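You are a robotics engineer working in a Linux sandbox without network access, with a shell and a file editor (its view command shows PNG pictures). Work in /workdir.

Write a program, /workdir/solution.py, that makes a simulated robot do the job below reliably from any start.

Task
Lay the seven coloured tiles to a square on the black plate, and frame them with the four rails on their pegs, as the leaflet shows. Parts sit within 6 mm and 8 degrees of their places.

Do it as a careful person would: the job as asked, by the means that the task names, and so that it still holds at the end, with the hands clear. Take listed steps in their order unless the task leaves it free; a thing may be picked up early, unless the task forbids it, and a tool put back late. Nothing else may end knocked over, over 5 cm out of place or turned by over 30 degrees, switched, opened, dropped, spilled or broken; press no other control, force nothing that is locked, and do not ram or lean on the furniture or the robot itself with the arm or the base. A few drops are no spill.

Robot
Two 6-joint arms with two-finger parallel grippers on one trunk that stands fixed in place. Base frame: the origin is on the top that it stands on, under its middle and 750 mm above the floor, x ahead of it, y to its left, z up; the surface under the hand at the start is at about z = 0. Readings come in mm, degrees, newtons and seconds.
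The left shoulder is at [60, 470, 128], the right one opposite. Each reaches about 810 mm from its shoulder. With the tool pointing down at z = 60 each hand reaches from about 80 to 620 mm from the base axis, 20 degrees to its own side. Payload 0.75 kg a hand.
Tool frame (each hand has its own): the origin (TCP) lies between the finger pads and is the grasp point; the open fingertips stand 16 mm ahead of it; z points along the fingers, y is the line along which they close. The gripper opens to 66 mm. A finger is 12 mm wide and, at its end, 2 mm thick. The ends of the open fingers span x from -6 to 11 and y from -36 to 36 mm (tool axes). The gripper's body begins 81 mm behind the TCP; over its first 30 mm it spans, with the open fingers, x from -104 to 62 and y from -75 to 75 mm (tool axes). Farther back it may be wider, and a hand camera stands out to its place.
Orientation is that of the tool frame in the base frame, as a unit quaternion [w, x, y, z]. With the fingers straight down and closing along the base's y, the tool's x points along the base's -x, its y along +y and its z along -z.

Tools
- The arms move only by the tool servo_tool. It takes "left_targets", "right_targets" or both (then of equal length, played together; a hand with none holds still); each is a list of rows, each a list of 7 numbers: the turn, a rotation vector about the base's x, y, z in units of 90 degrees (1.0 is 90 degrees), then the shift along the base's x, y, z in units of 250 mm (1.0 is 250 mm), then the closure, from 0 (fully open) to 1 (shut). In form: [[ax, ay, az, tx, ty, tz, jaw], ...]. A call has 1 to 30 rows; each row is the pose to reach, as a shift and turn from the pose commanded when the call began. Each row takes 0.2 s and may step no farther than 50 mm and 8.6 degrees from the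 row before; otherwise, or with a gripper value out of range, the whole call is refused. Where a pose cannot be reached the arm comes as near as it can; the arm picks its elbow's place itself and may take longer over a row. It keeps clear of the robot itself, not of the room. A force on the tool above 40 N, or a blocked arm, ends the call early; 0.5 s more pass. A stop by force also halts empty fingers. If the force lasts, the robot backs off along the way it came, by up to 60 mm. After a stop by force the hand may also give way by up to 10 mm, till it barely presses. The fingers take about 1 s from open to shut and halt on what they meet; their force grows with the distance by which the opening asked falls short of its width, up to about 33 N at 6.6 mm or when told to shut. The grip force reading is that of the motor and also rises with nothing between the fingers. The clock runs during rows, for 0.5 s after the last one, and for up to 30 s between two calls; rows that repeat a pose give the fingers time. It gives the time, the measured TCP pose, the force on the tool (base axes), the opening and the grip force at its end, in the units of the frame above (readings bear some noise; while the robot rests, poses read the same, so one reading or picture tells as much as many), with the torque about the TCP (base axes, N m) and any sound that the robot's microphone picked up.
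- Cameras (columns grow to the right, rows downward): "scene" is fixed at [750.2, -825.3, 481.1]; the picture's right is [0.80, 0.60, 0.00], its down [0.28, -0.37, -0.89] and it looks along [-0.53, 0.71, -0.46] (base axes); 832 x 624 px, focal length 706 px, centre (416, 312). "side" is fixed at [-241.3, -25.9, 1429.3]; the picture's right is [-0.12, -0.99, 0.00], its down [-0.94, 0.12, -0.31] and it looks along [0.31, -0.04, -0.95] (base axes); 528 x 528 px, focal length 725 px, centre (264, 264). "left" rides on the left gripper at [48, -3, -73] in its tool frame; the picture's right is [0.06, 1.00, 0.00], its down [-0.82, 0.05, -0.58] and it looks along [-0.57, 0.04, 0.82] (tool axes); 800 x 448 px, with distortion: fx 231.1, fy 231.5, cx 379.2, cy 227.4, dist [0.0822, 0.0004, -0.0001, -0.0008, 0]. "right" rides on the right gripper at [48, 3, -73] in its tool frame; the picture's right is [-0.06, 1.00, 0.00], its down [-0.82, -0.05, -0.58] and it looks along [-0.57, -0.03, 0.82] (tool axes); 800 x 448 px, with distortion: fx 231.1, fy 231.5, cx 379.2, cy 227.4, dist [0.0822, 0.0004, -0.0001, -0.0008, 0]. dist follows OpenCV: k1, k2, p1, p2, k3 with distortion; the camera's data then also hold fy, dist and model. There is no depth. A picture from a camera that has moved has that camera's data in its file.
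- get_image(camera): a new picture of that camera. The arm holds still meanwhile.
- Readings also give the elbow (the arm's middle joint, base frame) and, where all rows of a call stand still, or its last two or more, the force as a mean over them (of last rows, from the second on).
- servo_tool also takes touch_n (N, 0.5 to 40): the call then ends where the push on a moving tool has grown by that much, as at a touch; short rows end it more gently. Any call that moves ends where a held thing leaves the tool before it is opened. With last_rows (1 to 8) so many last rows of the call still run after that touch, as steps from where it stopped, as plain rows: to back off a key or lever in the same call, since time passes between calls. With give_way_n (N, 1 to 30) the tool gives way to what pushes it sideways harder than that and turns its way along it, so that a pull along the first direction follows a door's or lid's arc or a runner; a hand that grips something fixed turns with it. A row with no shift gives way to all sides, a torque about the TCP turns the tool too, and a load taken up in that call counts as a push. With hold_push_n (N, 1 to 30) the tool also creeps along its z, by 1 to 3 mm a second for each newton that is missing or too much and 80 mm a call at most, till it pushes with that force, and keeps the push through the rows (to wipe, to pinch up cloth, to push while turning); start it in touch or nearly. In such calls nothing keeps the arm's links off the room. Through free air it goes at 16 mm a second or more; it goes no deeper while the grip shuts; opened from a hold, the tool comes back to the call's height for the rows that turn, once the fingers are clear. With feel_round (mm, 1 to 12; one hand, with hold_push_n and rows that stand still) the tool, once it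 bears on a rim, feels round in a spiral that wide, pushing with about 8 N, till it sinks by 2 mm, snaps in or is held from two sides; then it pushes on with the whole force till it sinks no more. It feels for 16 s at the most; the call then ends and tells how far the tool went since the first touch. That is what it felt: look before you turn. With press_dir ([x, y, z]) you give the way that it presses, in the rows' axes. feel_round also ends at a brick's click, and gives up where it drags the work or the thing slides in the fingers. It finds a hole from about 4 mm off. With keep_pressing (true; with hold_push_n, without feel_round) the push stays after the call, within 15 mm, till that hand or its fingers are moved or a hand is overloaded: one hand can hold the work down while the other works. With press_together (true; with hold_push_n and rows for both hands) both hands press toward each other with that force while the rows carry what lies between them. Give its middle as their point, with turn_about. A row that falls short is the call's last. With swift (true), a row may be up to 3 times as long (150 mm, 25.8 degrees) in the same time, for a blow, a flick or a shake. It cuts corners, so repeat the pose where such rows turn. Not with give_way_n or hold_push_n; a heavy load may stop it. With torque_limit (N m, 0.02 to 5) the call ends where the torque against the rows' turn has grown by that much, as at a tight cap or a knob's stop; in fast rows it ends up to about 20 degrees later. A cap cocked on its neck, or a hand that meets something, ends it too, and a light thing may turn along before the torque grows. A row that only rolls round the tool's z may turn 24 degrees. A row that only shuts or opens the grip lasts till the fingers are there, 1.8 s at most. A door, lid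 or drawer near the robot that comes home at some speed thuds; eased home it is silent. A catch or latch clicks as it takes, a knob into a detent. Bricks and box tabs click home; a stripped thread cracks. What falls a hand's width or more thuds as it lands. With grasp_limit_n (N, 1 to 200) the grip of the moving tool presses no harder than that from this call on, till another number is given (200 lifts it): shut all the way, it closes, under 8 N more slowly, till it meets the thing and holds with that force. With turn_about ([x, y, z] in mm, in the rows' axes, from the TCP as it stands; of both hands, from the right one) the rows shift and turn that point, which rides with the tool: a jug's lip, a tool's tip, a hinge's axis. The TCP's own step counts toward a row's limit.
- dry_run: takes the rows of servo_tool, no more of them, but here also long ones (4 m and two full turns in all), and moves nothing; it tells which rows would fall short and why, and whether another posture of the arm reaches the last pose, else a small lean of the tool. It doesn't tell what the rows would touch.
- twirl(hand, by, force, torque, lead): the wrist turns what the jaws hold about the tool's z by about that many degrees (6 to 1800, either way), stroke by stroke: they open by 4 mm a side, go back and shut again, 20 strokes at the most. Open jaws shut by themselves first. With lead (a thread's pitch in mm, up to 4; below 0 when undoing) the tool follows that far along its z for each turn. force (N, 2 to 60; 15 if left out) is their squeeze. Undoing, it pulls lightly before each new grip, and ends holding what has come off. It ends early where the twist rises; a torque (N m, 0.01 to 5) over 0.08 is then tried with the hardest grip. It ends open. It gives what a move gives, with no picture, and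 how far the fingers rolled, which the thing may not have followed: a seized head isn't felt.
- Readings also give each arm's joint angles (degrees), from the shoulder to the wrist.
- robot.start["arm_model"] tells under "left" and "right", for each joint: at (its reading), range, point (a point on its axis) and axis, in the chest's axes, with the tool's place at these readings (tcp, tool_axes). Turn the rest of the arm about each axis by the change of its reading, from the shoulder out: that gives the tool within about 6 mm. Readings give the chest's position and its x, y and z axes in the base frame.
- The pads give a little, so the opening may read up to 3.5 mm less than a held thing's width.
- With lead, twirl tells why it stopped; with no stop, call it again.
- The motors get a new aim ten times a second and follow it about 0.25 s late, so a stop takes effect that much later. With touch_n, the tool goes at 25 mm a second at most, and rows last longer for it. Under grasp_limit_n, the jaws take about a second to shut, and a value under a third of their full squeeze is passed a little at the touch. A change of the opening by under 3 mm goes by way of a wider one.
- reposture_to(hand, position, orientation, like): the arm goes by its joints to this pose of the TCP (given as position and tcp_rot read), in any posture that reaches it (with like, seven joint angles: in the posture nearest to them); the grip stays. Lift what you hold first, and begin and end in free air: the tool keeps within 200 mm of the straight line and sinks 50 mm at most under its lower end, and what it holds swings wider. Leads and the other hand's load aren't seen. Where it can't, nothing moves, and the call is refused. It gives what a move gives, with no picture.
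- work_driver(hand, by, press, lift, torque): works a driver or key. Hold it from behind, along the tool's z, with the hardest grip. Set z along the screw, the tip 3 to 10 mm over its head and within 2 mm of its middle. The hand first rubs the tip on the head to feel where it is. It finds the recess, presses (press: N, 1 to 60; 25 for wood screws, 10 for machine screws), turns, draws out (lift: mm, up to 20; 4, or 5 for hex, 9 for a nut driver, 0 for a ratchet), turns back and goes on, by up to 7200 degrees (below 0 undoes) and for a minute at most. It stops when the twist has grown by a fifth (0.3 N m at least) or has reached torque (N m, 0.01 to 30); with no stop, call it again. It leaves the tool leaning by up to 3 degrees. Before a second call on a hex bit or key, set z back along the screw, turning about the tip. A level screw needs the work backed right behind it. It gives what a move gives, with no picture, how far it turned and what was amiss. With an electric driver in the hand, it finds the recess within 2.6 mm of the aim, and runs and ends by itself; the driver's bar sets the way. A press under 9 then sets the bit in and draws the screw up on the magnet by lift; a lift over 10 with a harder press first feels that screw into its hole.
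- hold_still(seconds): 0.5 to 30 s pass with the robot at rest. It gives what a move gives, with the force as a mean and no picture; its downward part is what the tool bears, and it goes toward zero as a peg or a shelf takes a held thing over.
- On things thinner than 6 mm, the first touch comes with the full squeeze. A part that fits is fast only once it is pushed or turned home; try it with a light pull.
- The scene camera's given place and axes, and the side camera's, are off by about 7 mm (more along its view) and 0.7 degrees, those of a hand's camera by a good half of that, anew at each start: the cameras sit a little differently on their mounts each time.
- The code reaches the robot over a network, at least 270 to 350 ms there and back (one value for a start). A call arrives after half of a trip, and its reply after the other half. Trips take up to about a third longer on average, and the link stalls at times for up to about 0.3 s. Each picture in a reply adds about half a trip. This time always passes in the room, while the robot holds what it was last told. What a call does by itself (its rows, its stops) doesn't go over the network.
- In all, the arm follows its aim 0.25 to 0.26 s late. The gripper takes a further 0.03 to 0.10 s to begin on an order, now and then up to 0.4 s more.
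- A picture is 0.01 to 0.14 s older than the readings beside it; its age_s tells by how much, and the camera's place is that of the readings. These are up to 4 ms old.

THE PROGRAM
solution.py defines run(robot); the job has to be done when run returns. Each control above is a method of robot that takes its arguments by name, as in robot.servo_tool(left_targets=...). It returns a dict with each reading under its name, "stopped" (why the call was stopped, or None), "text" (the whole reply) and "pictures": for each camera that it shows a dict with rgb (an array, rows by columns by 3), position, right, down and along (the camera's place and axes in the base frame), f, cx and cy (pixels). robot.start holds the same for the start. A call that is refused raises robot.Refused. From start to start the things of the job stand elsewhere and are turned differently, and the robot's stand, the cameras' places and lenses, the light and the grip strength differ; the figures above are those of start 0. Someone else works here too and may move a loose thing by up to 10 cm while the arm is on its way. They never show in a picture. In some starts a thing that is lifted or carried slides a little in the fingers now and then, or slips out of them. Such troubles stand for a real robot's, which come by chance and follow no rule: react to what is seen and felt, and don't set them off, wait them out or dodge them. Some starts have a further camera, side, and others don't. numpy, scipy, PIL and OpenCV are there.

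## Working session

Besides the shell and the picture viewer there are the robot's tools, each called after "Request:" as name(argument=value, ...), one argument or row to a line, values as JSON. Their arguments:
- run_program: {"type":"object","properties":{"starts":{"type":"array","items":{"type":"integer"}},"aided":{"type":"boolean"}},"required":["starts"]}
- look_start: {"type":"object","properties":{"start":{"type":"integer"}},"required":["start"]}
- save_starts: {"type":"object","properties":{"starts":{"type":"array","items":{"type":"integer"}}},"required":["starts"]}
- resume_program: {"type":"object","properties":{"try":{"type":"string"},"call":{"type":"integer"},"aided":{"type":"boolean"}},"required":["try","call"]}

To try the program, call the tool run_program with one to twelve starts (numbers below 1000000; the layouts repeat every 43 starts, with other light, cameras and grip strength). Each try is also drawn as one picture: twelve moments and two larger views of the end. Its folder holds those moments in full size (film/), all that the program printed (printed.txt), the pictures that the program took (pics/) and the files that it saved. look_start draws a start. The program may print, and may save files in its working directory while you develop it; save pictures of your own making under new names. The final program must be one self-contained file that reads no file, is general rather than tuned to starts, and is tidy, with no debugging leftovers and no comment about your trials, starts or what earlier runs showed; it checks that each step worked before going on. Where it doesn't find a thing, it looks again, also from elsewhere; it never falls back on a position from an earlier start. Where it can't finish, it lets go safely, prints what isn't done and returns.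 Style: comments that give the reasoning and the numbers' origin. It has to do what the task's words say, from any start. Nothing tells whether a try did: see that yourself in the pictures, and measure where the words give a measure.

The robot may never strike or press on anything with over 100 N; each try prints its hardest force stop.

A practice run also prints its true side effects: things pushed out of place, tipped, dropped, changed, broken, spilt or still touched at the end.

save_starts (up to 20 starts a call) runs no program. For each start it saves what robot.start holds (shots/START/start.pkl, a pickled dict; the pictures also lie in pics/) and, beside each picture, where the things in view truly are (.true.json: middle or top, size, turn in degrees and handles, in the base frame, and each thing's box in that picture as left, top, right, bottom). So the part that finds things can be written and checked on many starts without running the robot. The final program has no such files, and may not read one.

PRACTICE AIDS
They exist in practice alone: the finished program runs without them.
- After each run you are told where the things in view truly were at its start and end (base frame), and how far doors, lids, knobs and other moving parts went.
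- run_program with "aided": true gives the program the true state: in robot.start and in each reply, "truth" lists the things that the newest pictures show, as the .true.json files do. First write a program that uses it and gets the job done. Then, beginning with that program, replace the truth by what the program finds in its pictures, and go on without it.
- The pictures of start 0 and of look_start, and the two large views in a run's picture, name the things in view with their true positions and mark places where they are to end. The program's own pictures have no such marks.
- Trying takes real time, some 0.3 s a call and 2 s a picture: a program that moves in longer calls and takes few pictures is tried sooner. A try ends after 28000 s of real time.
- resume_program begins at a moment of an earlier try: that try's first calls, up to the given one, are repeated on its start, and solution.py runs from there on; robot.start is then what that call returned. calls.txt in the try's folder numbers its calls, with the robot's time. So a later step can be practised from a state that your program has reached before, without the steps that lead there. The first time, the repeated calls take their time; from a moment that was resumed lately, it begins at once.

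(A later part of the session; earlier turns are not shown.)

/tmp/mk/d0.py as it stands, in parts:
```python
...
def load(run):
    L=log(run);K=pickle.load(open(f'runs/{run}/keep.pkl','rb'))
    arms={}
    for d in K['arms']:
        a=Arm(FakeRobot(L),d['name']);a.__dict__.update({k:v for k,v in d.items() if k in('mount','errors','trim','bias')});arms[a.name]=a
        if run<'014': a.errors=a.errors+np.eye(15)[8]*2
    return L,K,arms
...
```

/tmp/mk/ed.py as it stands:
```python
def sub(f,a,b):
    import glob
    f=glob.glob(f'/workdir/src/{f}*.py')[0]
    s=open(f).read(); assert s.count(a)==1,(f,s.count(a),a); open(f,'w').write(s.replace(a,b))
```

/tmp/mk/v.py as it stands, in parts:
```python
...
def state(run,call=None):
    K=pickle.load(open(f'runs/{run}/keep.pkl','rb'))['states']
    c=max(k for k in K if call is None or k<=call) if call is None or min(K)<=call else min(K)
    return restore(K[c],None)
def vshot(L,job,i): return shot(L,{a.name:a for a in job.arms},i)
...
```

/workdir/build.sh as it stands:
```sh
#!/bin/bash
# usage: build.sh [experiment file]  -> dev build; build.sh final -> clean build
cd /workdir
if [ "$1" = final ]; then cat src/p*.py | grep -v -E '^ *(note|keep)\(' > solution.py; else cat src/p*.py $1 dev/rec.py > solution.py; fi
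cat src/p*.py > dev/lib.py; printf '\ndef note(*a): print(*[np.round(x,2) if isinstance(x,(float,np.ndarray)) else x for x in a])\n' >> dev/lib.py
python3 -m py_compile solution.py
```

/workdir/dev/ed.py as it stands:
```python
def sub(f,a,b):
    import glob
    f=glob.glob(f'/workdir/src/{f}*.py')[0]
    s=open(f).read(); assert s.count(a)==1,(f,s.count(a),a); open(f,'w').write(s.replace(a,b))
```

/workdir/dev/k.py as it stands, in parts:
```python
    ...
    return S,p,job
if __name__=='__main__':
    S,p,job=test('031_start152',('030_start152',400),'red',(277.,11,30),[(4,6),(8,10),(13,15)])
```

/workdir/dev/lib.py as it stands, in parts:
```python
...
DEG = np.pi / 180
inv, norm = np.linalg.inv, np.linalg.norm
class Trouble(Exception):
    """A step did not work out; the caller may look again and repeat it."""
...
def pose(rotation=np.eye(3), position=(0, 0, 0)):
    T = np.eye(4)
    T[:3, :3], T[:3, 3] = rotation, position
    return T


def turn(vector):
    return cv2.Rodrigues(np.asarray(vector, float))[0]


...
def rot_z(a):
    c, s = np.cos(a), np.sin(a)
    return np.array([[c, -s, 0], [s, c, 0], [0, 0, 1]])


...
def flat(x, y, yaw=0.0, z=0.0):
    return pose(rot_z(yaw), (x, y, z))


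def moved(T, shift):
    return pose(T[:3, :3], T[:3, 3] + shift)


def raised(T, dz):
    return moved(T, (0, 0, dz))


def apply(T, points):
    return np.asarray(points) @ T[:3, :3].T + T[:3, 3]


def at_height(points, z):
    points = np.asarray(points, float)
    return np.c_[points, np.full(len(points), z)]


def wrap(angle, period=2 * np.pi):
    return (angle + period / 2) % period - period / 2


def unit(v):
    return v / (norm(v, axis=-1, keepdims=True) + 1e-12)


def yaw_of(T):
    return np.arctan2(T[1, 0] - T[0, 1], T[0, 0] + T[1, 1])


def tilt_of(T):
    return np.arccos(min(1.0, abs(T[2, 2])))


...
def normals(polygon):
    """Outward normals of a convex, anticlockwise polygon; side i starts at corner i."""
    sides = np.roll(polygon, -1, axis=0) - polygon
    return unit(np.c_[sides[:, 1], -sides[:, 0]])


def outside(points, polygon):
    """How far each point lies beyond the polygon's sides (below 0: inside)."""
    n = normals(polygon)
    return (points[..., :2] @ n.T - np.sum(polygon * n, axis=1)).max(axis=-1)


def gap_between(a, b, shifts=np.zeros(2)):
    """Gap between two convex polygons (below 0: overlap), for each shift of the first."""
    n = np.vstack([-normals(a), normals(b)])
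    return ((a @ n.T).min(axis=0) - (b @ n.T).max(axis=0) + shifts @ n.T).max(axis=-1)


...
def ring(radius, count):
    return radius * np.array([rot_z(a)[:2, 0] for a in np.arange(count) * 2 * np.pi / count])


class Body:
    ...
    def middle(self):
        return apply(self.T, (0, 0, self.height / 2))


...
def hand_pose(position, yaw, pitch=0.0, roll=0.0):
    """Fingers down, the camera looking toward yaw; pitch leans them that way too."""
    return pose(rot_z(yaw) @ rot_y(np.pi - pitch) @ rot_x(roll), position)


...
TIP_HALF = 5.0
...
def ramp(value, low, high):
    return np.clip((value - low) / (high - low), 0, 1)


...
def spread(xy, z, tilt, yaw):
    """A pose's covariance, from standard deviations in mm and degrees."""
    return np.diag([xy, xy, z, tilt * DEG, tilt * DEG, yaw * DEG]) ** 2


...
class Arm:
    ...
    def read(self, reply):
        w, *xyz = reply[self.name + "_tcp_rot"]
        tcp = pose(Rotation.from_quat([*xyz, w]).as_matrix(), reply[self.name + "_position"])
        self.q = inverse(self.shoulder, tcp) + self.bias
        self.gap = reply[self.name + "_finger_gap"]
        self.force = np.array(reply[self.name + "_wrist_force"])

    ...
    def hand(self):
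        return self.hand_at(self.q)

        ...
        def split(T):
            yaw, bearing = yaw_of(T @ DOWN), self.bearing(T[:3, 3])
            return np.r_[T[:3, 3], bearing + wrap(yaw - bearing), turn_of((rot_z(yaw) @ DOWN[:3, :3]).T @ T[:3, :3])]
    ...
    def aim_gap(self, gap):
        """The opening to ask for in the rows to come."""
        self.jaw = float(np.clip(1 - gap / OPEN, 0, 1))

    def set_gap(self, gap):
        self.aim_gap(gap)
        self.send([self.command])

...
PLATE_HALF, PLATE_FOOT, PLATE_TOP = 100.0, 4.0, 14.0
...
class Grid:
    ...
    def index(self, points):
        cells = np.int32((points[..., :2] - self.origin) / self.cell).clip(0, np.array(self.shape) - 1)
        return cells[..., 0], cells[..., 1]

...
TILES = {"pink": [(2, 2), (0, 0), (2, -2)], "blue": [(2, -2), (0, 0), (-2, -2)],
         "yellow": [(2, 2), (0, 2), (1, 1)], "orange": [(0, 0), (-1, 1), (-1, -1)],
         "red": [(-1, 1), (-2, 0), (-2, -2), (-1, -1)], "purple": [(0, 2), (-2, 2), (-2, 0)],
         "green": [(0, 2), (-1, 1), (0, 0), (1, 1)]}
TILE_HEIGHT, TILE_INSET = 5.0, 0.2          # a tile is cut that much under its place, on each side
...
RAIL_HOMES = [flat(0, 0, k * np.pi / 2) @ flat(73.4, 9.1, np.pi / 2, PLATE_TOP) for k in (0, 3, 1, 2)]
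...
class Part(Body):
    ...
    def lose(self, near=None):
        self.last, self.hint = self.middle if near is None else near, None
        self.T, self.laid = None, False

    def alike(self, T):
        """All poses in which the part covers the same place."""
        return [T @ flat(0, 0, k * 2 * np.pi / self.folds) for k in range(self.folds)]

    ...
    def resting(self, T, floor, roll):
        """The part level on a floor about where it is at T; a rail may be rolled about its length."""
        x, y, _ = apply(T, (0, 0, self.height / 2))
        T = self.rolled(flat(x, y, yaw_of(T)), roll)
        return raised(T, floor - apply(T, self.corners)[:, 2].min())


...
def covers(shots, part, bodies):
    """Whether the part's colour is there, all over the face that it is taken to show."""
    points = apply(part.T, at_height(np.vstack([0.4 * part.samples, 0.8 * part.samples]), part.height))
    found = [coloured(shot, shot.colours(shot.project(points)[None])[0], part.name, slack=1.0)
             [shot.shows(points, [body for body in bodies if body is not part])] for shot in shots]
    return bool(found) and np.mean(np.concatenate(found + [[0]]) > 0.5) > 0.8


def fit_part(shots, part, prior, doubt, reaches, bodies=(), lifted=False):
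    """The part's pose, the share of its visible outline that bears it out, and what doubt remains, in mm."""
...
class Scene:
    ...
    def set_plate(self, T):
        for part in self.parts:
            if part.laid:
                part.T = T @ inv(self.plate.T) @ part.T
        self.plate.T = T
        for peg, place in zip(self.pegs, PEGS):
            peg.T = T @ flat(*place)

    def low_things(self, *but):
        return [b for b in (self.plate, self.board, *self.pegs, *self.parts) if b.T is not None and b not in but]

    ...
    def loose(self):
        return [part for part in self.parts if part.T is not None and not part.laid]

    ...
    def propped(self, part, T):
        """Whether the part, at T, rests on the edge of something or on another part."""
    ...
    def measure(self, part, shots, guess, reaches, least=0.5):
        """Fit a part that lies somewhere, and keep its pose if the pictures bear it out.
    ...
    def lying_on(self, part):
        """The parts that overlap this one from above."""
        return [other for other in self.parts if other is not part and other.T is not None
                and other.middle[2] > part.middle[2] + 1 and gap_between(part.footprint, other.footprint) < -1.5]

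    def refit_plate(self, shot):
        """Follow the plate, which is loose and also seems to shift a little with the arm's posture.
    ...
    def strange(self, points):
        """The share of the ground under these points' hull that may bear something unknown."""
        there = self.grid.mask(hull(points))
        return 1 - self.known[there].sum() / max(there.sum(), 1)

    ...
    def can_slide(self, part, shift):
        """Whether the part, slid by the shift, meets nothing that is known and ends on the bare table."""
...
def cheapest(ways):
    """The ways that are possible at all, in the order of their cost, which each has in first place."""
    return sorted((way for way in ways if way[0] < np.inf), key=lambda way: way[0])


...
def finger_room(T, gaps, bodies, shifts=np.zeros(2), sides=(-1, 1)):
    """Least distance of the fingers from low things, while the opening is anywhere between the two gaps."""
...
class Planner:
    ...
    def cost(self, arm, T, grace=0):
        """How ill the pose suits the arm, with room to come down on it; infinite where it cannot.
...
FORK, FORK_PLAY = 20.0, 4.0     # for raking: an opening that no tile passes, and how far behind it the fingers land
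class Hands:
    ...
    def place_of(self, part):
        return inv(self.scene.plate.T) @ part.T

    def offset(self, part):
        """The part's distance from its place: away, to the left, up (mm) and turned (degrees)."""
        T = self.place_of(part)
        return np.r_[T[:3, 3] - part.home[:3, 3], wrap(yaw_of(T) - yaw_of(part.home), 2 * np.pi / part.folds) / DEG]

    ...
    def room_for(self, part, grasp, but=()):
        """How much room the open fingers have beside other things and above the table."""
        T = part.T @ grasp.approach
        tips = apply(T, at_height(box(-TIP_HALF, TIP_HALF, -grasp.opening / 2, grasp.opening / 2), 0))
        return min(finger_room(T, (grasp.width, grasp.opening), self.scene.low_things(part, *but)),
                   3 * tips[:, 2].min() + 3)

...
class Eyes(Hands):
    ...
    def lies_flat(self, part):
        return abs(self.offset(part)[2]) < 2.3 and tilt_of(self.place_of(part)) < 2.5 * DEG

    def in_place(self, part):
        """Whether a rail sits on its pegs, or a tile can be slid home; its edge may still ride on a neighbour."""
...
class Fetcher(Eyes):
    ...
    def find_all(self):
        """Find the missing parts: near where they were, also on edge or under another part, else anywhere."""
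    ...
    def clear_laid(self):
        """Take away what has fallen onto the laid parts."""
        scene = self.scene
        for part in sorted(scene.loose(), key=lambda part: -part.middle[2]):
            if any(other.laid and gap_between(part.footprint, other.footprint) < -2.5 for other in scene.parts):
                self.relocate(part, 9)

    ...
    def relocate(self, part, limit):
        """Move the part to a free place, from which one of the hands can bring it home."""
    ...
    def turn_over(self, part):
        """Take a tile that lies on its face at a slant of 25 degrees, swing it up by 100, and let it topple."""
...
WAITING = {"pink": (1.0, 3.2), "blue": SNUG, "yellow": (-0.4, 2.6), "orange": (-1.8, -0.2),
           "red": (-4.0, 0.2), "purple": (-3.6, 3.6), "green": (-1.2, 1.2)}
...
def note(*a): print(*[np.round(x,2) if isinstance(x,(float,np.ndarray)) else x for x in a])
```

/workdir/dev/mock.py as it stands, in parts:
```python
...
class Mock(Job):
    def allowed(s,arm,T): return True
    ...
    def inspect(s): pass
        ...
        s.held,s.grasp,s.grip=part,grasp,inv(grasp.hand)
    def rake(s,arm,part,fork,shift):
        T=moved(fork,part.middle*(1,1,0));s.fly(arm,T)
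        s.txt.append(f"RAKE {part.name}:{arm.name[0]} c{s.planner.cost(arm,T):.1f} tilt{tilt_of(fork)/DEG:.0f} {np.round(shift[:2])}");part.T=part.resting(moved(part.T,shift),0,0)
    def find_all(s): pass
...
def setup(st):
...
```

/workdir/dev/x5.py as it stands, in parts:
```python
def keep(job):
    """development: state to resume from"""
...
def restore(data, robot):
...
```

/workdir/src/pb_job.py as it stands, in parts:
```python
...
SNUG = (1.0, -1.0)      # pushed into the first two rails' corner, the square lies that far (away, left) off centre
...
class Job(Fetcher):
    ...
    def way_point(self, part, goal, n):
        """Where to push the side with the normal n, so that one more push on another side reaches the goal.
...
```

View /workdir/v/a.png

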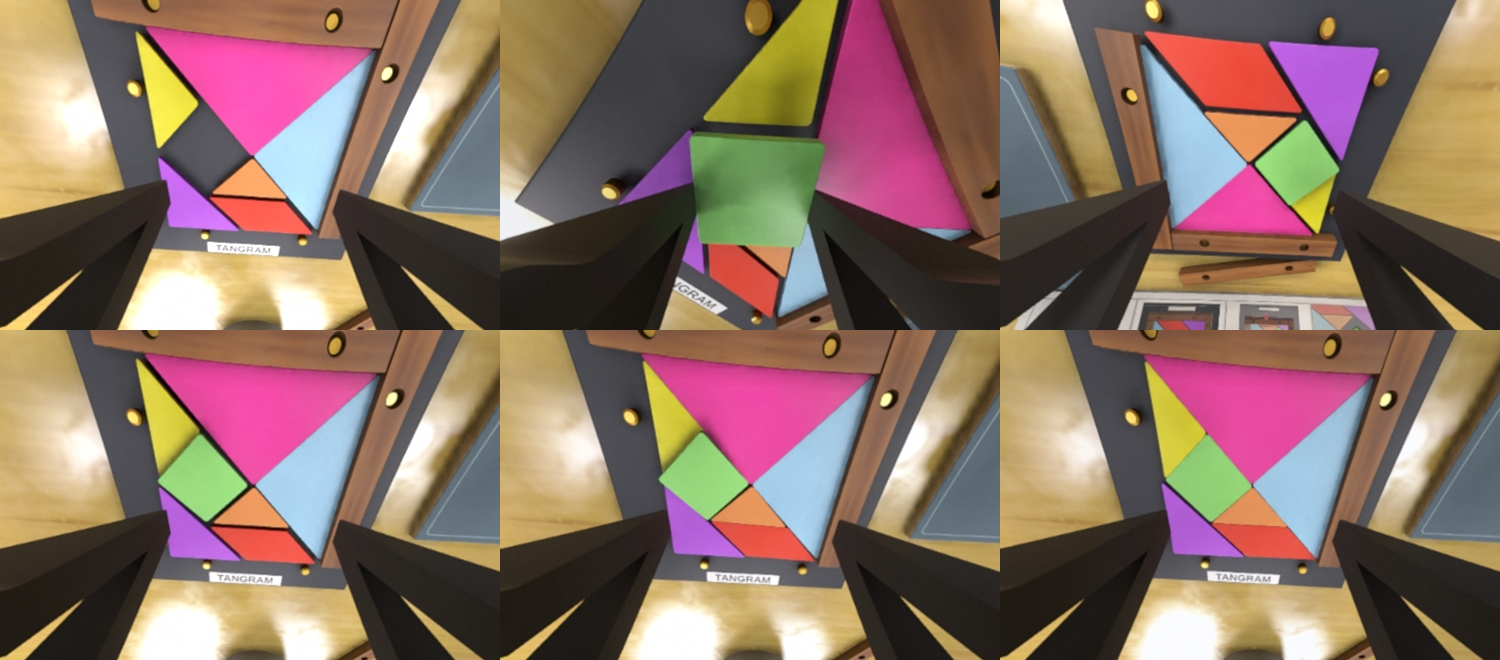

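```bash
cd /workdir && cat dev/v.py dev/u.py | cut -c1-220; grep KEPT runs/034_start39/notes.txt | tr '\n' ' '
```

```text
from d0 import *
import lib
exec(open('dev/x5.py').read())
def state(run,call=None):
    K=pickle.load(open(f'runs/{run}/keep.pkl','rb'))['states']
    c=max(k for k in K if call is None or k<=call) if call is None or min(K)<=call else min(K)
    return restore(K[c],None)
def vshot(L,job,i): return shot(L,{a.name:a for a in job.arms},i)
def crop(sh,draws,c,half=110,k=2):
    im=cv2.resize(sh.rgb,None,fx=k,fy=k,interpolation=cv2.INTER_CUBIC)
    for p,T in draws: draw(im,sh,p,T,k=k)
    cs,_=cv2.findContours(cv2.resize(sh.clear,None,fx=k,fy=k),cv2.RETR_LIST,cv2.CHAIN_APPROX_NONE);cv2.drawContours(im,cs,-1,(0,255,255),1)
    return cv2.getRectSubPix(im,(2*half*k,2*half*k),(c[0]*k,c[1]*k))
import sys,pickle,glob; sys.path.insert(0,'dev')
from lib import *
np.set_printoptions(precision=2,suppress=True,linewidth=200)
def log(run): return pickle.load(open(f'runs/{run}/log.pkl','rb'))
def pic(e):
    p=dict(list(e[2]['pictures'].values())[0]);p['rgb']=cv2.imdecode(p['png'],1);return p
def sheet(ims,cols,scale=1,name='v/a.png'):
    ims=[cv2.resize(np.uint8(np.clip(i,0,255)),None,fx=scale,fy=scale,interpolation=cv2.INTER_AREA if scale<1 else cv2.INTER_CUBIC) for i in ims]
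    while len(ims)%cols: ims.append(ims[0]*0)
    cv2.imwrite(name,np.vstack([np.hstack(ims[i:i+cols]) for i in range(0,len(ims),cols)])[:,:,::-1])
def joints(L,name):
    """(call, commanded q, read q, rows) per servo call of one arm"""
    side=1 if name=='left' else -1;sh=np.array([60,470*side,128.])
    rq=lambda r:np.array(r[name+'_joint angles'])[[0,1,3,4,5,6]]*DEG*(-side,1,1,-side,1,-side)
    C=forward(sh,rq(L[0][2]));out=[]
    for i,e in enumerate(L):
        if e[0]=='servo_tool' and name+'_targets' in e[1]:
            Ts=[pose(turn(np.array(r[:3])*90*DEG)@C[:3,:3],C[:3,3]+np.array(r[3:6])*250) for r in e[1][name+'_targets']];C=Ts[-1]
            out.append((i,inverse(sh,C)/DEG,rq(e[2])/DEG,np.array([inverse(sh,T) for T in Ts])/DEG,e[2]))
    return out
[68] KEPT [121] KEPT [152] KEPT [152] KEPT [178] KEPT [213] KEPT [228] KEPT [254] KEPT [302] KEPT [351] KEPT [397] KEPT [422] KEPT [447] KEPT [494] KEPT [542] KEPT [609] KEPT [609] KEPT [634] KEPT [634] KEPT [659] KEPT [824] KEPT [858] KEPT [858] KEPT [913] KEPT 
```

```bash
cd /workdir && cat > dev/insp.py <<'E'
from v import *
def views(run,job,L,calls):
    sc=job.scene;shots=[]
    nt=lib.note;lib.note=lambda *a:None
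    for c in calls:
        s=vshot(L,job,c);sc.refit_plate(s);s.camera=sc.anchor@inv(sc.plate.T)@s.camera;shots.append(s);sc.set_plate(sc.anchor)
    lib.note=nt
    return shots
def put(job,name,x,y,yaw=0):
    p=job.scene.tiles[name];k=round(wrap(yaw_of(job.place_of(p)))/(2*np.pi/p.folds))
    p.T=job.scene.plate.T@moved(p.home,(x,y,0))@flat(0,0,yaw*DEG+k*2*np.pi/p.folds);p.laid=True;return p
if __name__=='__main__':
    run='034_start39';L=log(run);job=state(run,659);sc=job.scene
    shots=views(run,job,L,[656,659])
    put(job,'yellow',-.18,3.05,.46);g=put(job,'green',.21,1.2)
    T0=g.T
    for i,n in enumerate(g.normals[:-2]):
      for out in (0,3):
        a=np.cross((0,0,1),n);w=np.ptp(g.corners@n)
        T=T0@pose(turn(-a*np.arcsin(6/w)),n*out);T=raised(T,PLATE_TOP-apply(T,g.corners)[:,2].min())
        for doubt,reach in ((spread(3,1,1,3),(6,4,2,2)),(spread(5,3,3,6),(9,6,4,2,2))):
            X,s,d=fit_part(shots,g,T,doubt,reach,sc.parts);g.T=X
            print(i,out,round(s,2),job.offset(g),round(tilt_of(X)/DEG,1),(X[:3,:3]@n)[2].round(2));g.T=T0
E
python3 dev/insp.py
```

```text
0 0 0.57 [0.32 2.2  1.34 0.73] 6.0 0.1
0 0 1.0 [1.08 2.79 3.4  0.16] 5.7 -0.1
0 3 0.62 [0.3  2.2  0.93 0.67] 6.0 0.11
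0 3 1.0 [1.08 2.79 3.39 0.16] 5.6 -0.1
1 0 0.7 [ 1.    2.32  3.09 -0.31] 6.0 0.1
1 0 1.0 [1.12 2.79 3.42 0.09] 6.2 0.0
1 3 0.71 [ 1.02  2.27  2.75 -0.33] 6.0 0.1
1 3 1.0 [1.12 2.79 3.42 0.08] 6.2 0.0
2 0 1.0 [1.14 2.84 3.41 0.05] 7.0 0.12
2 0 1.0 [1.12 2.83 3.41 0.08] 6.7 0.12
2 3 1.0 [1.14 2.85 3.39 0.04] 7.1 0.12
2 3 1.0 [1.13 2.83 3.41 0.08] 6.7 0.12
3 0 0.76 [0.54 2.8  3.1  0.26] 6.0 0.1
3 0 1.0 [1.08 2.83 3.39 0.15] 6.2 0.01
3 3 0.76 [0.52 2.83 2.94 0.28] 6.0 0.1
3 3 1.0 [1.08 2.83 3.39 0.15] 6.2 0.01
```

```bash
cd /workdir && python3 - <<'E'
import sys; sys.path.insert(0,'dev')
from ed import sub
sub('p6', """        # The board's edge is known to some 5 mm only; a slanting part just beside it most likely leans on it.
        margin = 6 if 12 * DEG < tilt_of(T) < 60 * DEG else -1.5
""", """        # To lean on a thing, a touch is enough; and the board's edge is known to some 5 mm only.
        margin = np.interp(tilt_of(T) / DEG, (2, 4, 10, 12, 55, 60), (-1.5, 1, 1, 6, 6, -1.5))
""")
sub('p6', """            if not part.laid and self.propped(part, starts[0]):
                starts.append(raised(starts[0], TILE_HEIGHT))
""", """            if part.laid and not part.is_rail:
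                starts.append(raised(starts[0], TILE_HEIGHT / 2))
            elif not part.laid and self.propped(part, starts[0]):
                starts.append(raised(starts[0], TILE_HEIGHT))
""")
E
./build.sh dev/x5.py; cat > dev/insp2.py <<'E'
from insp import *
import re
for d in sorted(glob.glob('runs/'+sys.argv[1]+'*'))[int(sys.argv[2])::2]:
    run=d[5:];L=log(run);N=open(d+'/notes.txt').read().split('\n');K=pickle.load(open(d+'/keep.pkl','rb'))['states'];n=0
    for c in sorted(K):
        if not any(l.startswith(f'[{c}]   inspected') for l in N): continue
        job=restore(K[c],None);sc=job.scene
        calls=[]
        for i in range(c,0,-1):
            if L[i][0]=='get_image':
                if abs(vshot(L,job,i).hand[2,3]-105)>12: break
                calls.insert(0,i)
                if len(calls)==2: break
        if len(calls)<2: continue
        shots=views(run,job,L,calls);txt=[]
        lib.note=lambda *a:txt.append(a)
        for p in sc.tiles.values():
            if p.laid:
                a=job.offset(p);p.T=p.resting(p.T,PLATE_TOP,0);sc.measure(p,shots,p.T,(9,6,4,2,2),0.6);n+=1
                if not job.lies_flat(p) or norm(job.offset(p)-a)>1.5: print(run,c,p.name,a,job.offset(p),round(tilt_of(p.T)/DEG,1),txt[-1][-1],flush=True)
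    print(run,n,flush=True)
E
(python3 dev/insp2.py 034 0 > /tmp/a0 2>&1 &  python3 dev/insp2.py 034 1 > /tmp/a1 2>&1; wait); cat /tmp/a0 /tmp/a1
```

```text
034_start12 455 orange [-0.05 -0.48  0.08  0.19] [-0.78 -0.36  1.53  0.24] 0.1 [0.99 1.02]
034_start12 64
034_start25 40
034_start27 70
034_start30 76
034_start32 637 purple [ 1.67 -1.26 -0.01 -0.94] [10.46  6.91  1.3  -1.21] 1.8 [0.54 0.55 0.77 0.36 0.49]
034_start32 62
034_start39 659 yellow [ 3.    3.36 -1.28  0.61] [ 2.19  3.21 -0.99  0.37] 8.0 [0.67 0.68 0.83 0.81 0.67]
034_start39 913 purple [-2.63 -3.22  3.35  0.18] [-2.58 -3.25  0.68  0.28] 0.0 [0.45 0.78 0.68 0.66 0.45]
034_start39 66
034_start20 64
034_start26 66
034_start28 58
034_start31 63
034_start37 328 blue [ 1.43 -0.89  0.66  0.08] [ 1.61 -0.21 -1.81  0.9 ] 5.6 [0.83 0.86 0.89 0.88 0.83]
034_start37 558 blue [ 1.4  -0.93  0.72  0.08] [ 1.49 -0.24 -1.56  0.93] 5.4 [0.8  0.83 0.86 0.83 0.8 ]
034_start37 73
034_start41 67
```

```bash
cd /workdir && python3 - <<'E'
import sys; sys.path.insert(0,'dev')
from ed import sub
sub('p6', """            fit = fit_part(shots, part, T, doubt, reaches, self.parts)
            return fit[1] - (0.06 if self.propped(part, fit[0]) else 0.26) - 0.08 * ramp(tilt_of(fit[0]) / DEG, 12, 30), fit
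""", """            fit = T, support, _ = fit_part(shots, part, T, doubt, reaches, self.parts)
            rating = support - (0.06 if self.propped(part, T) else 0.26) - 0.08 * ramp(tilt_of(T) / DEG, 12, 30)
            if part.laid:       # heights over the plate are good to a millimetre: it neither sinks in nor floats
                heights = apply(T, at_height(part.outline, 0))[:, 2] - floor
                rating -= 0.3 * ramp(heights.min(), -0.8, -2.5) + 0.3 * ramp(heights.max(), 5, 3)
            return rating, fit
""")
sub('p9', "unsure = laid = [part for part in scene.parts if part.laid]", """# The later parts come first: if one rides on an earlier one, it hides that one's edge.
        unsure = laid = [part for part in scene.parts[::-1]
                         if part.laid and all(other.laid for other in scene.lying_on(part))]
        if not laid:
            return""")
sub('p9', """            if part in unsure and not covers(shots, part, scene.parts):
                part.lose()""", """            if part in unsure and not scene.measure(part, shots, part.T, (3, 2, 2), 0.35):      # rails hide edges
                part.lose()""")
import re,glob
f=glob.glob('src/p5*')[0];s=open(f).read()
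s=re.sub(r'def covers\(.*?\n\n\n','',s,flags=re.S);open(f,'w').write(s)
E
sed -i 's/for p in sc.tiles.values():/for p in list(sc.tiles.values())[::-1]:/' dev/insp2.py
./build.sh dev/x5.py; (python3 dev/insp2.py 034 0 > /tmp/a0 2>&1 &  python3 dev/insp2.py 034 1 > /tmp/a1 2>&1; wait); cat /tmp/a0 /tmp/a1 | grep '\['
cat > /tmp/t.py <<'E'
import sys;sys.path.insert(0,'dev')
from insp import *
run='034_start39';L=log(run);job=state(run,659);sc=job.scene
shots=views(run,job,L,[656,659])
put(job,'yellow',-.18,3.05,.46);g=put(job,'green',.21,1.2)
for p in list(sc.tiles.values())[::-1]: sc.measure(p,shots,p.T,(9,6,4,2,2),0.6);print(job.offset(p))
E
python3 /tmp/t.py
```

```text
034_start12 455 orange [-0.05 -0.48  0.08  0.19] [-0.78 -0.36  1.53  0.24] 0.1 [0.99 1.02]
034_start39 659 yellow [ 3.    3.36 -1.28  0.61] [0.37 2.51 0.53 0.66] 0.0 [0.67 0.68 0.24 0.21 0.67]
034_start39 913 purple [-2.63 -3.22  3.35  0.18] [-2.58 -3.25  0.68  0.28] 0.0 [0.45 0.78 0.38 0.36 0.45]
  measure green [278.18  57.12  17.38] 89.93 tilt 6.19 1.0 0.22 [0.73 0.76 0.94 0.94 0.73]
[1.1  2.81 3.38 0.12]
  measure purple [231.37  68.91  14.94] -0.43 tilt 0.04 1.0 0.18 [1.   1.03]
[-3.08  3.78  0.94 -0.24]
  measure red [227.12   7.68  14.94] -0.08 tilt 0.02 0.96 0.17 [0.96 0.99]
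[-1.8   1.2   0.94  0.1 ]
  measure orange [256.42  21.38  14.93] 0.05 tilt 0.01 1.0 0.22 [1.   1.03]
[ 0.8  -1.    0.93  0.23]
  measure yellow [309.41  77.98  14.63] 0.47 tilt 0.01 1.0 0.36 [1.   1.03]
[0.26 2.44 0.63 0.66]
  measure blue [278.97 -21.47  14.79] -0.5 tilt 0.08 0.92 0.19 [0.92 0.95]
[ 2.15 -1.11  0.79 -0.31]
  measure pink [320.52  21.59  14.64] -0.19 tilt 0.1 0.96 0.18 [0.96 0.99]
[ 0.9  -0.58  0.64 -0.  ]
```

```bash
cd /workdir && python3 - <<'E'
import sys; sys.path.insert(0,'dev')
from ed import sub
# A
sub('p8', """            arm.set_gap(grasp.opening)
            raise Trouble(f"the fingers did not close on {part}")""", """            part.lose()         # they may have pushed it about
            arm.set_gap(grasp.opening)
            raise Trouble(f"the fingers did not close on {part}")""")
# C
sub('pb', "max(error[:3, 3] @ n + beyond, 0.3)", "max(error[:3, 3] @ n, 0.3)")
# order of pushes
sub('pb', '''        """(part, goal, side) for each push that would bring a tile nearer to its goal, the longest first."""''',
'''        """(part, goal, side) for each push that would bring a tile nearer to its goal, the longest first.

        Those from the near side go ahead: else purple wedges red against blue, and red's tip swings out.
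        """''')
sub('pb', """                    found.append((-out.max(), part, goal if shift == SNUG else self.way_point(part, goal, n), i))""",
"""                    found.append((2.5 * n[0] * (-1) ** part.alike(goal).index - out.max(), part, goal if shift == SNUG else self.way_point(part, goal, n), i))""".replace("2.5 * n[0] * (-1) ** part.alike(goal).index", "2.5 * goal[0, :3] @ n"))
# D
sub('pb', """        for shift in np.vstack([np.zeros((3, 2)), ring(0.9, 4), ring(1.5, 5)]):
""", """        stuck = 0
        for shift in np.vstack([np.zeros((3, 2)), ring(0.9, 4), ring(1.5, 5)]):
            if stuck > 2:
                raise Trouble("a rail stops halfway down its pegs")
""")
sub('pb', """                if arm.hand[2, 3] - seat[2, 3] > reached:
                    break
""", """                if arm.hand[2, 3] - seat[2, 3] > reached:
                    stuck += height < 0
                    break
""")
# build order
sub('pb', """        self.clear_laid()
        if any(part.laid for part in scene.parts):
            self.inspect()
""", """        self.inspect()
        self.clear_laid()
""")
sub('pa', '''        """Take away what has fallen onto the laid parts."""
        scene = self.scene
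        for part in sorted(scene.loose(), key=lambda part: -part.middle[2]):
            if any(other.laid and gap_between(part.footprint, other.footprint) < -2.5 for other in scene.parts):
                self.relocate(part, 9)
''', '''        """Take away what has fallen onto the laid parts or close beside them."""
        scene = self.scene
        for _ in range(8):
            near = [part for part in scene.loose() if part.middle[2] > PLATE_TOP
                    and any(other.laid and gap_between(part.footprint, other.footprint) < 15 for other in scene.parts)]
            if not near:
                break
            self.relocate(max(near, key=lambda part: part.middle[2] - self.effort(part) / 5), 9)
            self.inspect()
''')
# B
sub('pa', """                tight = 24 * ramp(self.room_for(part, grasp, but), 2.5, -3.5) ** 2 + 20 * self.scene.strange(fingers)
""", """                tight = tightness(self.room_for(part, grasp, but)) + 20 * self.scene.strange(fingers)
""")
sub('pa', """class Fetcher(Eyes):""", '''def tightness(room):
    """The cost of leaving the fingers only so much room; they land within a millimetre or so."""
    return 24 * ramp(room, 2.5, -3.5) ** 2


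class Fetcher(Eyes):''')
sub('pa', """        for heading, length in product(np.arange(0, 360, 15) * DEG, (40, 70, 100)):
            shift = rot_z(heading) @ (length, 0, 0)
            if not scene.can_slide(part, shift):
                continue
            then = min(20, *(cost(arm, moved(part.T, shift) @ grasp.hand) for arm in self.arms for grasp in plain))
            for flip, pitch in product((0, np.pi), (0, 12, -12, 25, -25, 38, -38)):
                height = apply(part.T, part.corners)[:, 2].min() + 0.8 + TIP_HALF * abs(np.sin(pitch * DEG))
                forks = (hand_pose(rot_z(heading) @ (-back, 0, max(height, 0.8)), heading + flip, pitch * DEG)
                         for back in range(12, 200, 2))
                fork = next(T for T in forks if finger_room(moved(T, centre), (FORK, FORK), [part]) > FORK_PLAY)
                start = moved(fork, centre)
                if min(finger_room(moved(start, k * shift), (FORK, FORK), others) for k in (0, 0.3, 0.6, 1)) > 2:
                    ways += [(max(cost(arm, start), cost(arm, moved(start, shift))) + abs(pitch) / 25 + length / 70 + then,
                              arm, fork, shift) for arm in self.arms]
        for effort, arm, fork, shift in cheapest(ways)[:20]:
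            if effort < limit and self.allowed(arm, moved(fork, centre)):
                note("rake", part.name, arm.name, float(effort), tilt_of(fork) / DEG, fork[:3, 3], shift)
                self.rake(arm, part, fork, shift)
""", """        for heading, length in product(np.arange(0, 360, 15) * DEG, (12, 22, 40, 70, 100)):
            shift = rot_z(heading) @ (length, 0, 0)
            if not scene.can_slide(part, shift):
                continue
            grips = [(moved(part.T, shift) @ grasp.hand, (grasp.width, grasp.opening)) for grasp in plain]
            then = min(20, *(cost(arm, T) + tightness(finger_room(T, gaps, others) - 2)
                             for arm in self.arms for T, gaps in grips))
            # Parted fingers steady the part. Shut ones fit into a narrow gap, but have to meet a side squarely.
            square = max(part.normals @ part.T[:3, :3].T @ unit(-shift)) > np.cos(20 * DEG)
            rakes = [(FORK, turned) for turned in (0, 180)] + [(0.0, turned) for turned in (90, 270) if square]
            for (gap, turned), pitch in product(rakes, (0, 12, -12, 25, -25, 38, -38)):
                height = apply(part.T, part.corners)[:, 2].min() + 0.8 + TIP_HALF * abs(np.sin(pitch * DEG))
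                forks = (hand_pose(rot_z(heading) @ (-back, 0, max(height, 0.8)), heading + turned * DEG, pitch * DEG)
                         for back in range(10, 200))
                fork = next(T for T in forks if finger_room(moved(T, centre), (gap, gap), [part]) > RAKE_PLAY)
                start = moved(fork, centre)
                if min(finger_room(moved(start, k * shift), (gap, gap), others) for k in (0, 0.3, 0.6, 1)) > 2:
                    bother = abs(pitch) / 25 + abs(length - 35) / 70 + 2 * (gap == 0) + then
                    ways += [(max(cost(arm, start), cost(arm, moved(start, shift))) + bother, arm, fork, gap, shift)
                             for arm in self.arms]
        for effort, arm, fork, gap, shift in cheapest(ways)[:20]:
            if effort < limit and self.allowed(arm, moved(fork, centre)):
                note("rake", part.name, arm.name, float(effort), tilt_of(fork) / DEG, fork[:3, 3], gap, shift)
                self.rake(arm, part, fork, gap, shift)
""")
sub('p8', "FORK, FORK_PLAY = 20.0, 4.0     # for raking: an opening that no tile passes, and how far behind it the fingers land",
          "FORK, RAKE_PLAY = 20.0, 3.0     # for raking: an opening that no tile passes, and how far behind it the fingers land")
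sub('p8', '''    def rake(self, arm, part, fork, shift):
        """Set the parted fingertips down behind the part, at fork from its centre, and draw it along by the shift."""''',
'''    def rake(self, arm, part, fork, gap, shift):
        """Set the fingertips down behind the part, at fork from its centre, and draw it along by the shift."""''')
sub('p8', "arm.aim_gap(FORK)", "arm.aim_gap(gap)")
sub('p8', "shift + FORK_PLAY * unit(shift)", "shift + RAKE_PLAY * unit(shift)")
sub('p6', '''        """Whether the part, slid by the shift, meets nothing that is known and ends on the bare table."""
        start, end = part.footprint, part.footprint + shift[:2]
        bottom = apply(part.T, part.corners)[:, 2].min()
''', '''        """Whether the part, slid by the shift, meets nothing, and stays on the plate or ends on the bare table."""
        start, end = part.footprint, part.footprint + shift[:2]
        bottom = apply(part.T, part.corners)[:, 2].min()
        on_plate = bottom > PLATE_TOP - 2 and outside(part.middle + shift, self.plate.footprint) < -15
''')
sub('p6', "if after < 10 or body.top > bottom + 1 and between < min(before, 4) - 0.5:", "if after < 10 and not on_plate or body.top > bottom + 1.5 and between < min(before, 4) - 0.5:")
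E
sed -i 's/def rake(s,arm,part,fork,shift)/def rake(s,arm,part,fork,gap,shift)/; s/RAKE {part.name}/RAKE{gap:.0f} {part.name}/' dev/mock.py
./build.sh dev/x5.py; tail -15 dev/mock.py; grep -n "2.5 \* goal" src/pb_job.py
```

```text
        r.T=min(c,key=pen)
    job.extra=boxes(th)
    sc.known[:]=True
    for b in [b for n,b in job.extra]+[Body(ring(60,8),9,flat(0,0))]+[Body(ring(100,8),9,flat(40,y)) for y in(470,-470)]+[Body(box(0,200,-215,215),9,sc.anchor@flat(170,-14))]: sc.known&=~sc.grid.mask(b.footprint)
    return job
if __name__=='__main__':
    lib.note=lambda *a:None;lib.keep=lambda *a:None
    for st in map(int,sys.argv[1:]):
        try: job=setup(st)
        except KeyError as e: print(st,'no truth',e);continue
        t=time.time()
        if any(p.T is None for p in job.scene.parts): print(st,'incomplete',[p.name for p in job.scene.parts if p.T is None]);continue
        try: job.build()
        except Trouble as e: job.txt.append('TROUBLE '+str(e))
        print(st,'%.0fs'%(time.time()-t),*job.txt,flush=True)
142:                    found.append((2.5 * goal[0, :3] @ n - out.max(), part, goal if shift == SNUG else self.way_point(part, goal, n), i))
```

```bash
cd /workdir && python3 - <<'E'
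import re,glob
f=glob.glob('src/pa*')[0];s=open(f).read()
a=s.index('    def draw_out(');b=s.index('    def turn_over(')
s=s[:a]+'''    def rakes(self, part, heading):
        """(cost, fork, gap) for setting the fingertips down behind the part; fork counts from under its middle."""
        forward = rot_z(heading)[:, 0]
        # Parted fingers steady the part. Shut ones fit into a narrow gap, but have to meet a side squarely.
        square = min(part.normals @ part.T[:3, :3].T @ forward) < -np.cos(20 * DEG)
        kinds = [(FORK, 0), (FORK, 180)] + [(0.0, 90), (0.0, 270)] * int(square)
        for (gap, turned), pitch in product(kinds, (0, 12, -12, 25, -25, 38, -38)):
            height = max(apply(part.T, part.corners)[:, 2].min(), 0) + 0.8 + TIP_HALF * abs(np.sin(pitch * DEG))
            over = hand_pose((0, 0, height), heading + turned * DEG, pitch * DEG)
            shifts = -np.outer(np.arange(200), forward)
            room = finger_room(moved(over, part.middle * (1, 1, 0)), (gap, gap), [part], shifts[:, :2])
            yield abs(pitch) / 25 + 2 * (gap == 0), moved(over, shifts[np.argmax(room > RAKE_PLAY)]), gap

    def draw_out(self, part, limit):
        """Rake a part that the fingers cannot get round toward where they can, if that costs less than the limit."""
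        cost, others, centre = self.planner.cost, self.scene.low_things(part), part.middle * (1, 1, 0)
        plain = [(part.T @ grasp.hand, (grasp.width, grasp.opening)) for grasp in part.grasps if grasp.cost < 0.1]
        ways = []
        for heading in np.arange(0, 360, 15) * DEG:
            rakes = list(self.rakes(part, heading))
            for shift in np.outer((12, 22, 40, 70, 100), rot_z(heading)[:, 0]):
                if not self.scene.can_slide(part, shift):
                    continue
                then = min(20, *(cost(arm, moved(T, shift)) + tightness(finger_room(moved(T, shift), gaps, others) - 2)
                                 for arm in self.arms for T, gaps in plain)) + abs(norm(shift) - 35) / 70
                for bother, fork, gap in rakes:
                    start = moved(fork, centre)
                    if finger_room(start, (gap, gap), others, np.outer(np.linspace(0, 1, 9), shift[:2])).min() > 2:
                        ways += [(max(cost(arm, start), cost(arm, moved(start, shift))) + bother + then,
                                  arm, fork, gap, shift) for arm in self.arms]
        for effort, arm, fork, gap, shift in cheapest(ways)[:30]:
            if effort < limit and self.allowed(arm, moved(fork, centre)):
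                note("rake", part.name, arm.name, float(effort), tilt_of(fork) / DEG, fork[:3, 3], gap, shift)
                self.rake(arm, part, fork, gap, shift)
                self.find_all()
                return True
        return False

'''+s[b:]
open(f,'w').write(s)
E
./build.sh dev/x5.py; cat > /tmp/t.py <<'E'
import sys;sys.path.insert(0,'dev')
from mock import *
import lib
lib.note=lambda *a:None;lib.keep=lambda *a:None
rng=np.random.default_rng(int(sys.argv[1]))
names=list(TILES)
for k in range(22):
    job=setup(10);sc=job.scene;n=int(rng.integers(1,7))
    for r,h in zip(sc.rails[:2],RAIL_HOMES): r.home=h;r.T=sc.plate.T@h;r.laid=True
    for nm in names[:n]: p=sc.tiles[nm];p.T=sc.plate.T@moved(p.home,(*WAITING[nm],0));p.laid=True
    p=sc.tiles[names[n]]
    for t in range(3000):
        p.T=sc.plate.T@moved(p.home,(*rng.normal(0,18,2),0))@flat(0,0,rng.normal(0,.6))
        g=min(gap_between(p.footprint,b.footprint) for b in sc.low_things(p,sc.plate,sc.board))
        if 0<g<2 and not job.in_place(p) and job.effort(p)>9: break
    else: print(p.name,'never');continue
    t=time.time();e=job.effort(p);o=job.offset(p)
    ok=job.draw_out(p,e+2)
    if ok: p.T=raised(p.T,14)
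    print(p.name,np.round(o),round(e),job.txt,round(job.effort(p)),'%.0fs'%(time.time()-t),flush=True)
E
(python3 /tmp/t.py 0 > /tmp/a0 2>&1 & timeout 500 python3 /tmp/t.py 1 > /tmp/a1 2>&1; wait); cat /tmp/a0 /tmp/a1
```

```text
green never
red never
purple [ 14.   3.   0. -66.] 24 [] 24 1s
orange [  7.  15.   0. -19.] 24 ['RAKE0 orange:l c0.0 tilt0 [-35. -20.]'] 0 3s
yellow [-12.  -0.   0.  16.] 18 [] 18 1s
yellow [-9. -2.  0. 17.] 24 [] 24 1s
green never
red never
orange [-22. -18.   0. -66.] 24 ['RAKE0 orange:l c0.0 tilt12 [10. 39.]'] 0 4s
green never
orange [-14.  -8.   0. -24.] 24 ['RAKE0 orange:r c0.0 tilt0 [-39. -10.]'] 0 3s
red [-5. 34.  0. -3.] 11 ['RAKE20 red:l c0.0 tilt0 [-11. -19.]'] 0 2s
yellow [-14.  -5.   0.  26.] 24 [] 24 1s
yellow [-21. -10.   0.  41.] 24 ['RAKE0 yellow:l c0.0 tilt12 [-39. -10.]'] 0 3s
yellow [-13.  -1.   0.  15.] 16 ['RAKE20 yellow:l c0.0 tilt12 [-28. -28.]'] 4 1s
purple [  6.   5.   0. -22.] 21 [] 21 1s
orange [  1.   6.   0. -28.] 24 ['RAKE0 orange:r c0.0 tilt0 [-61. -35.]'] 0 3s
green never
orange [ 15.  25.   0. -26.] 24 ['RAKE0 orange:l c0.0 tilt0 [-39. -10.]'] 0 4s
orange [-12.  -8.   0. -29.] 24 ['RAKE0 orange:l c0.0 tilt12 [-39. -10.]'] 0 5s
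purple [-28.  19.   0.  86.] 16 ['RAKE20 purple:r c0.0 tilt0 [-12.   3.]'] 0 1s
orange [-10.  -4.   0. -39.] 24 ['RAKE0 orange:r c0.0 tilt0 [-39. -10.]'] 0 4s
orange [ -3.   4.   0. -55.] 24 ['RAKE0 orange:r c0.0 tilt0 [ 6. 21.]'] 2 3s
red never
purple [  9.   6.   0. -28.] 13 [] 13 1s
red never
purple [22. 25.  0. 32.] 13 [] 13 1s
red [-4. 26.  0.  9.] 14 ['RAKE20 red:l c0.0 tilt0 [ -6. -10.]'] 2 2s
purple [  8.   6.   0. -33.] 14 [] 14 1s
orange [-10.  -4.   0. -31.] 24 ['RAKE0 orange:r c0.0 tilt0 [-39. -10.]'] 0 4s
red [ -4.  33.   0. -10.] 14 ['RAKE20 red:l c0.0 tilt0 [ -6. -10.]'] 2 2s
purple [ 10.   6.   0. -25.] 10 [] 10 1s
orange [-17. -12.   0. -21.] 24 ['RAKE0 orange:r c0.0 tilt0 [-39. -10.]'] 0 3s
yellow [-28. -20.   0.  18.] 24 ['RAKE20 yellow:l c0.0 tilt0 [-28. -28.]'] 21 3s
red [ -3.  42.   0. -14.] 17 [] 17 2s
purple [ 46.  41.   0. -23.] 24 [] 24 2s
orange [-13. -10.   0. -21.] 24 ['RAKE0 orange:l c0.0 tilt38 [-39. -10.]'] 0 4s
orange [  4.  13.   0. -23.] 24 ['RAKE0 orange:l c0.0 tilt0 [-35. -20.]'] 0 3s
yellow [-20.  -9.   0.  41.] 24 ['RAKE0 yellow:l c0.0 tilt12 [-39. -10.]'] 0 3s
green never
orange [-26. -21.   0. -64.] 24 ['RAKE0 orange:l c0.0 tilt12 [10. 39.]'] 0 4s
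purple [-40. -32.   0.  -4.] 14 [] 14 1s
yellow [-13.  -3.   0.  60.] 24 ['RAKE0 yellow:l c0.0 tilt0 [-39. -10.]'] 0 3s
red [-5. 29.  0. -6.] 11 ['RAKE20 red:l c0.0 tilt0 [-8. -8.]'] 0 2s
```

```bash
cd /workdir && python3 - <<'E'
import sys; sys.path.insert(0,'dev')
from ed import sub
sub('p9', """        return bool(np.hypot(x, y) < 26 and abs(yaw) < 15 and abs(z) < 4 and tilt_of(part.T) < 12 * DEG and not part.flipped)""",
"""        askew = 15 + 10 * min(part.missed, 2)       # one that the fingers do not get round has to be pushed straight
        return bool(np.hypot(x, y) < 26 and abs(yaw) < askew and abs(z) < 4
                    and tilt_of(part.T) < 12 * DEG and not part.flipped)""")
sub('pb', """                out = apply(error, point) @ n - part.offsets[i]
""", """                x, y = np.array([along, n]) @ apply(error, point) - (slide, part.offsets[i])
                out = y + x * np.tan(askew) + max(TIP_HALF * abs(np.tan(askew)) - 0.5, 0)
""")
sub('pb', """        for part in goals:
            if not self.lies_flat(part):
                part.laid = False
                raise Trouble(f"{part} does not lie flat")
""", """        for part, shift in goals.items():
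            x, y, _, yaw = self.offset(part)
            if not self.lies_flat(part) or norm(np.subtract((x, y), shift)) > 7 or abs(yaw) > 10:
                part.laid = False
                raise Trouble(f"{part} cannot be slid into its place")
""")
E
./build.sh dev/x5.py; python3 - <<'E'
import sys; sys.path.insert(0,'/workdir/dev')
from lib import *
# check the side's position under a turn
n=np.array([1.,0,0]);along=np.cross((0,0,1),n);a=20*DEG;error=flat(2,3,a);off=10;slide=7
p=n*off+slide*along;x,y=np.array([along,n])@apply(error,p)-(slide,off)
q=p+(y+x*np.tan(a))*n;print(apply(inv(error),q)@n-off)
E
(python3 dev/mock.py $(seq 0 2 42) > /tmp/a0 2>&1 & python3 dev/mock.py $(seq 1 2 41) > /tmp/a1 2>&1; wait); cat /tmp/a0 /tmp/a1 | sort -n | grep -E "RAKE|TROUBLE|!!|Error" | sed 's/ rail:[lr] / /g' | cut -c1-330
```

```text
0.0
Still running in the background as job /tmp/bash_jobs.1000/846d02925d39 (pid 10994).
```

```bash
cd /workdir && cat /tmp/a0 /tmp/a1 | sort -n | cut -c1-260 | sed -E 's/ (rail|pink|blue|yellow|orange|red|purple|green):[lr]( |$)/ /g; s/ (rail|pink|blue|yellow|orange|red|purple|green):[lr]( |$)/ /g'
```

```text
0 21s blue:l->[190,30 c0] yellow:r->[190,30 c0] purple:l 
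1 21s blue:l->[190,-70 c0] yellow:r(c5.1 g0.0 r8.4 foot168 pole408) green:l 
2 28s rail:r->[202,30 c0] blue:l purple:l rail:r!!other15,2->[202,55 c0] rail:r(c5.2 g0.0 r9.7 foot479 pole583)
3 40s orange:l->[252,155 c0] yellow:r(c3.1 g2.0 r-9.0 foot474 pole121)->[152,68 c0] purple:l green:l(c0.0 g3.1 r4.8 foot450 pole89)->[278,168 c0] rail:r->[152,68 c0] 
4 37s rail:r->[202,55 c0] blue:l yellow:r->[190,55 c0] purple:l rail:r->[202,55 c0] rail:l(c3.7 g1.0 r6.4 foot426 pole102)->[202,68 c0] 
5 no truth 'frame plate'
6 30s rail:r->[202,55 c0] pink:l(c4.2 g0.0 r8.4 foot163 pole433) red:r rail:r->[202,80 c0] 
7 29s rail:r->[202,55 c0] blue:l RAKE20 c2.2 tilt25 [ 0. 70.] green:l rail:r->[202,55 c0] 
8 28s blue:l purple:l->[240,118 c0] red:r(c6.6 g0.0 r8.4 foot162 pole352) rail:r
9 37s blue:l->[128,118 c0] yellow:r->[140,92 c1] purple:l rail:r->[152,68 c0] rail:r->[152,-82 c0] 
10 27s blue:l->[165,-82 c0] red:r rail:r
11 36s rail:r->[202,55 c0] blue:l yellow:r->[190,55 c0] purple:l rail:r->[202,55 c0] 
12 24s pink:l->[128,80 c0] blue:l->[128,80 c0] red:r rail:r
13 25s pink:l->[228,68 c0] blue:l->[228,68 c0] yellow:l(c3.3 g3.1 r4.8 foot448 pole115)->[265,55 c0] red:r(c5.9 g0.3 r8.4 foot147 pole381) rail:r(c4.4 g0.0 r7.7 foot310 pole558)
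14 33s blue:l yellow:r->[202,55 c0] purple:l rail:r->[202,55 c0] rail:r(c4.5 g3.5 r20.0 foot502 pole563)->[202,-20 c0] 
15 22s blue:l->[190,-70 c0] yellow:r!!other0,6 green:l rail:r->[202,-32 c0] 
16 32s blue:l yellow:r->[190,55 c0] purple:l rail:r->[202,55 c0] 
17 no truth 'frame plate'
18 39s rail:r->[202,30 c0] blue:l yellow:r->[190,55 c0] purple:l rail:r->[202,55 c0] rail:r(c0.0 g0.0 r1.3 foot498 pole394)->[207,-20 c4] 
19 45s rail:r->[202,30 c0] pink:l(c0.2 g3.1 r4.8 foot165 pole321)->[340,230 c0] orange:l rail:r->[302,-58 c0] green:r->[178,68 c0] 
20 35s rail:r->[202,-20 c0] blue:l purple:l rail:r->[202,55 c0] 
21 51s rail:r->[228,-20 c0] pink:l(c1.6 g3.1 r4.8 foot140 pole455)->[190,105 c0] yellow:r->[190,42 c0] red:r->[190,55 c0] rail:r->[190,68 c0] rail:r->[202,55 c0] 
22 28s blue:l purple:l rail:r->[202,55 c0] 
23 30s rail:r->[202,30 c0] rail:r!!other7,-2 yellow:r->[202,68 c0] purple:l rail:r->[202,55 c0] rail:r(c3.7 g1.0 r20.0 foot480 pole522)
24 24s blue:l purple:l rail:r->[181,-30 c4] 
25 24s pink:l(c4.2 g0.0 r8.4 foot181 pole329) yellow:r->[140,80 c0] purple:l rail:r(c3.2 g0.0 r20.0 foot487 pole440)->[152,68 c0] 
26 36s rail:r->[165,-45 c0] pink:l(c4.7 g0.0 r8.4 foot176 pole387) orange:l(c3.4 g3.1 r4.8 foot548 pole670)->[190,42 c0] green:l rail:r->[202,42 c0] rail:l->[202,68 c0] 
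27 43s rail:r->[202,18 c0] blue:l->[178,18 c0] yellow:r->[190,55 c0] purple:l rail:r->[202,55 c0] rail:r(c4.0 g1.0 r20.0 foot536 pole609)->[202,-20 c0] 
28 29s blue:l yellow:r->[140,80 c0] red:r(c6.4 g0.3 r8.4 foot171 pole303) rail:r->[152,68 c0] 
29 36s blue:l yellow:r->[202,55 c0] orange:l(c0.0 g0.0 r-12.9 foot259 pole357)->[190,80 c0] green:l rail:r->[202,55 c0] 
30 49s rail:r->[202,55 c0] rail:r->[202,55 c0] pink:l(c4.4 g0.0 r8.4 foot157 pole365) red:r->[190,55 c0] rail:r->[190,68 c0] rail:r->[202,55 c0] 
31 40s rail:r->[202,42 c0] blue:l yellow:r->[190,68 c0] red:r(c3.4 g0.3 r8.4 foot315 pole173) rail:r->[202,55 c0] rail:l->[202,68 c0] 
32 21s blue:l->[190,-70 c0] red:r rail:r(c3.6 g0.0 r20.0 foot460 pole608)
33 36s rail:r->[202,55 c0] blue:l(c3.4 g0.0 r8.4 foot480 pole631) yellow:r->[190,55 c0] purple:l rail:r->[202,55 c0] 
34 no truth 'frame plate'
35 37s rail:r->[165,-70 c0] blue:l yellow:r->[202,68 c0] purple:l->[290,168 c0] green:l rail:r->[202,55 c0] rail:r(c0.5 g4.1 r20.0 foot479 pole554)->[202,-20 c0] 
36 33s rail:r->[202,55 c0] blue:l yellow:r->[202,55 c0] purple:l rail:r->[202,55 c0] 
37 24s blue:l->[190,18 c0] red:r rail:r(c4.4 g1.0 r6.4 foot142 pole340)->[202,-32 c0] 
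```

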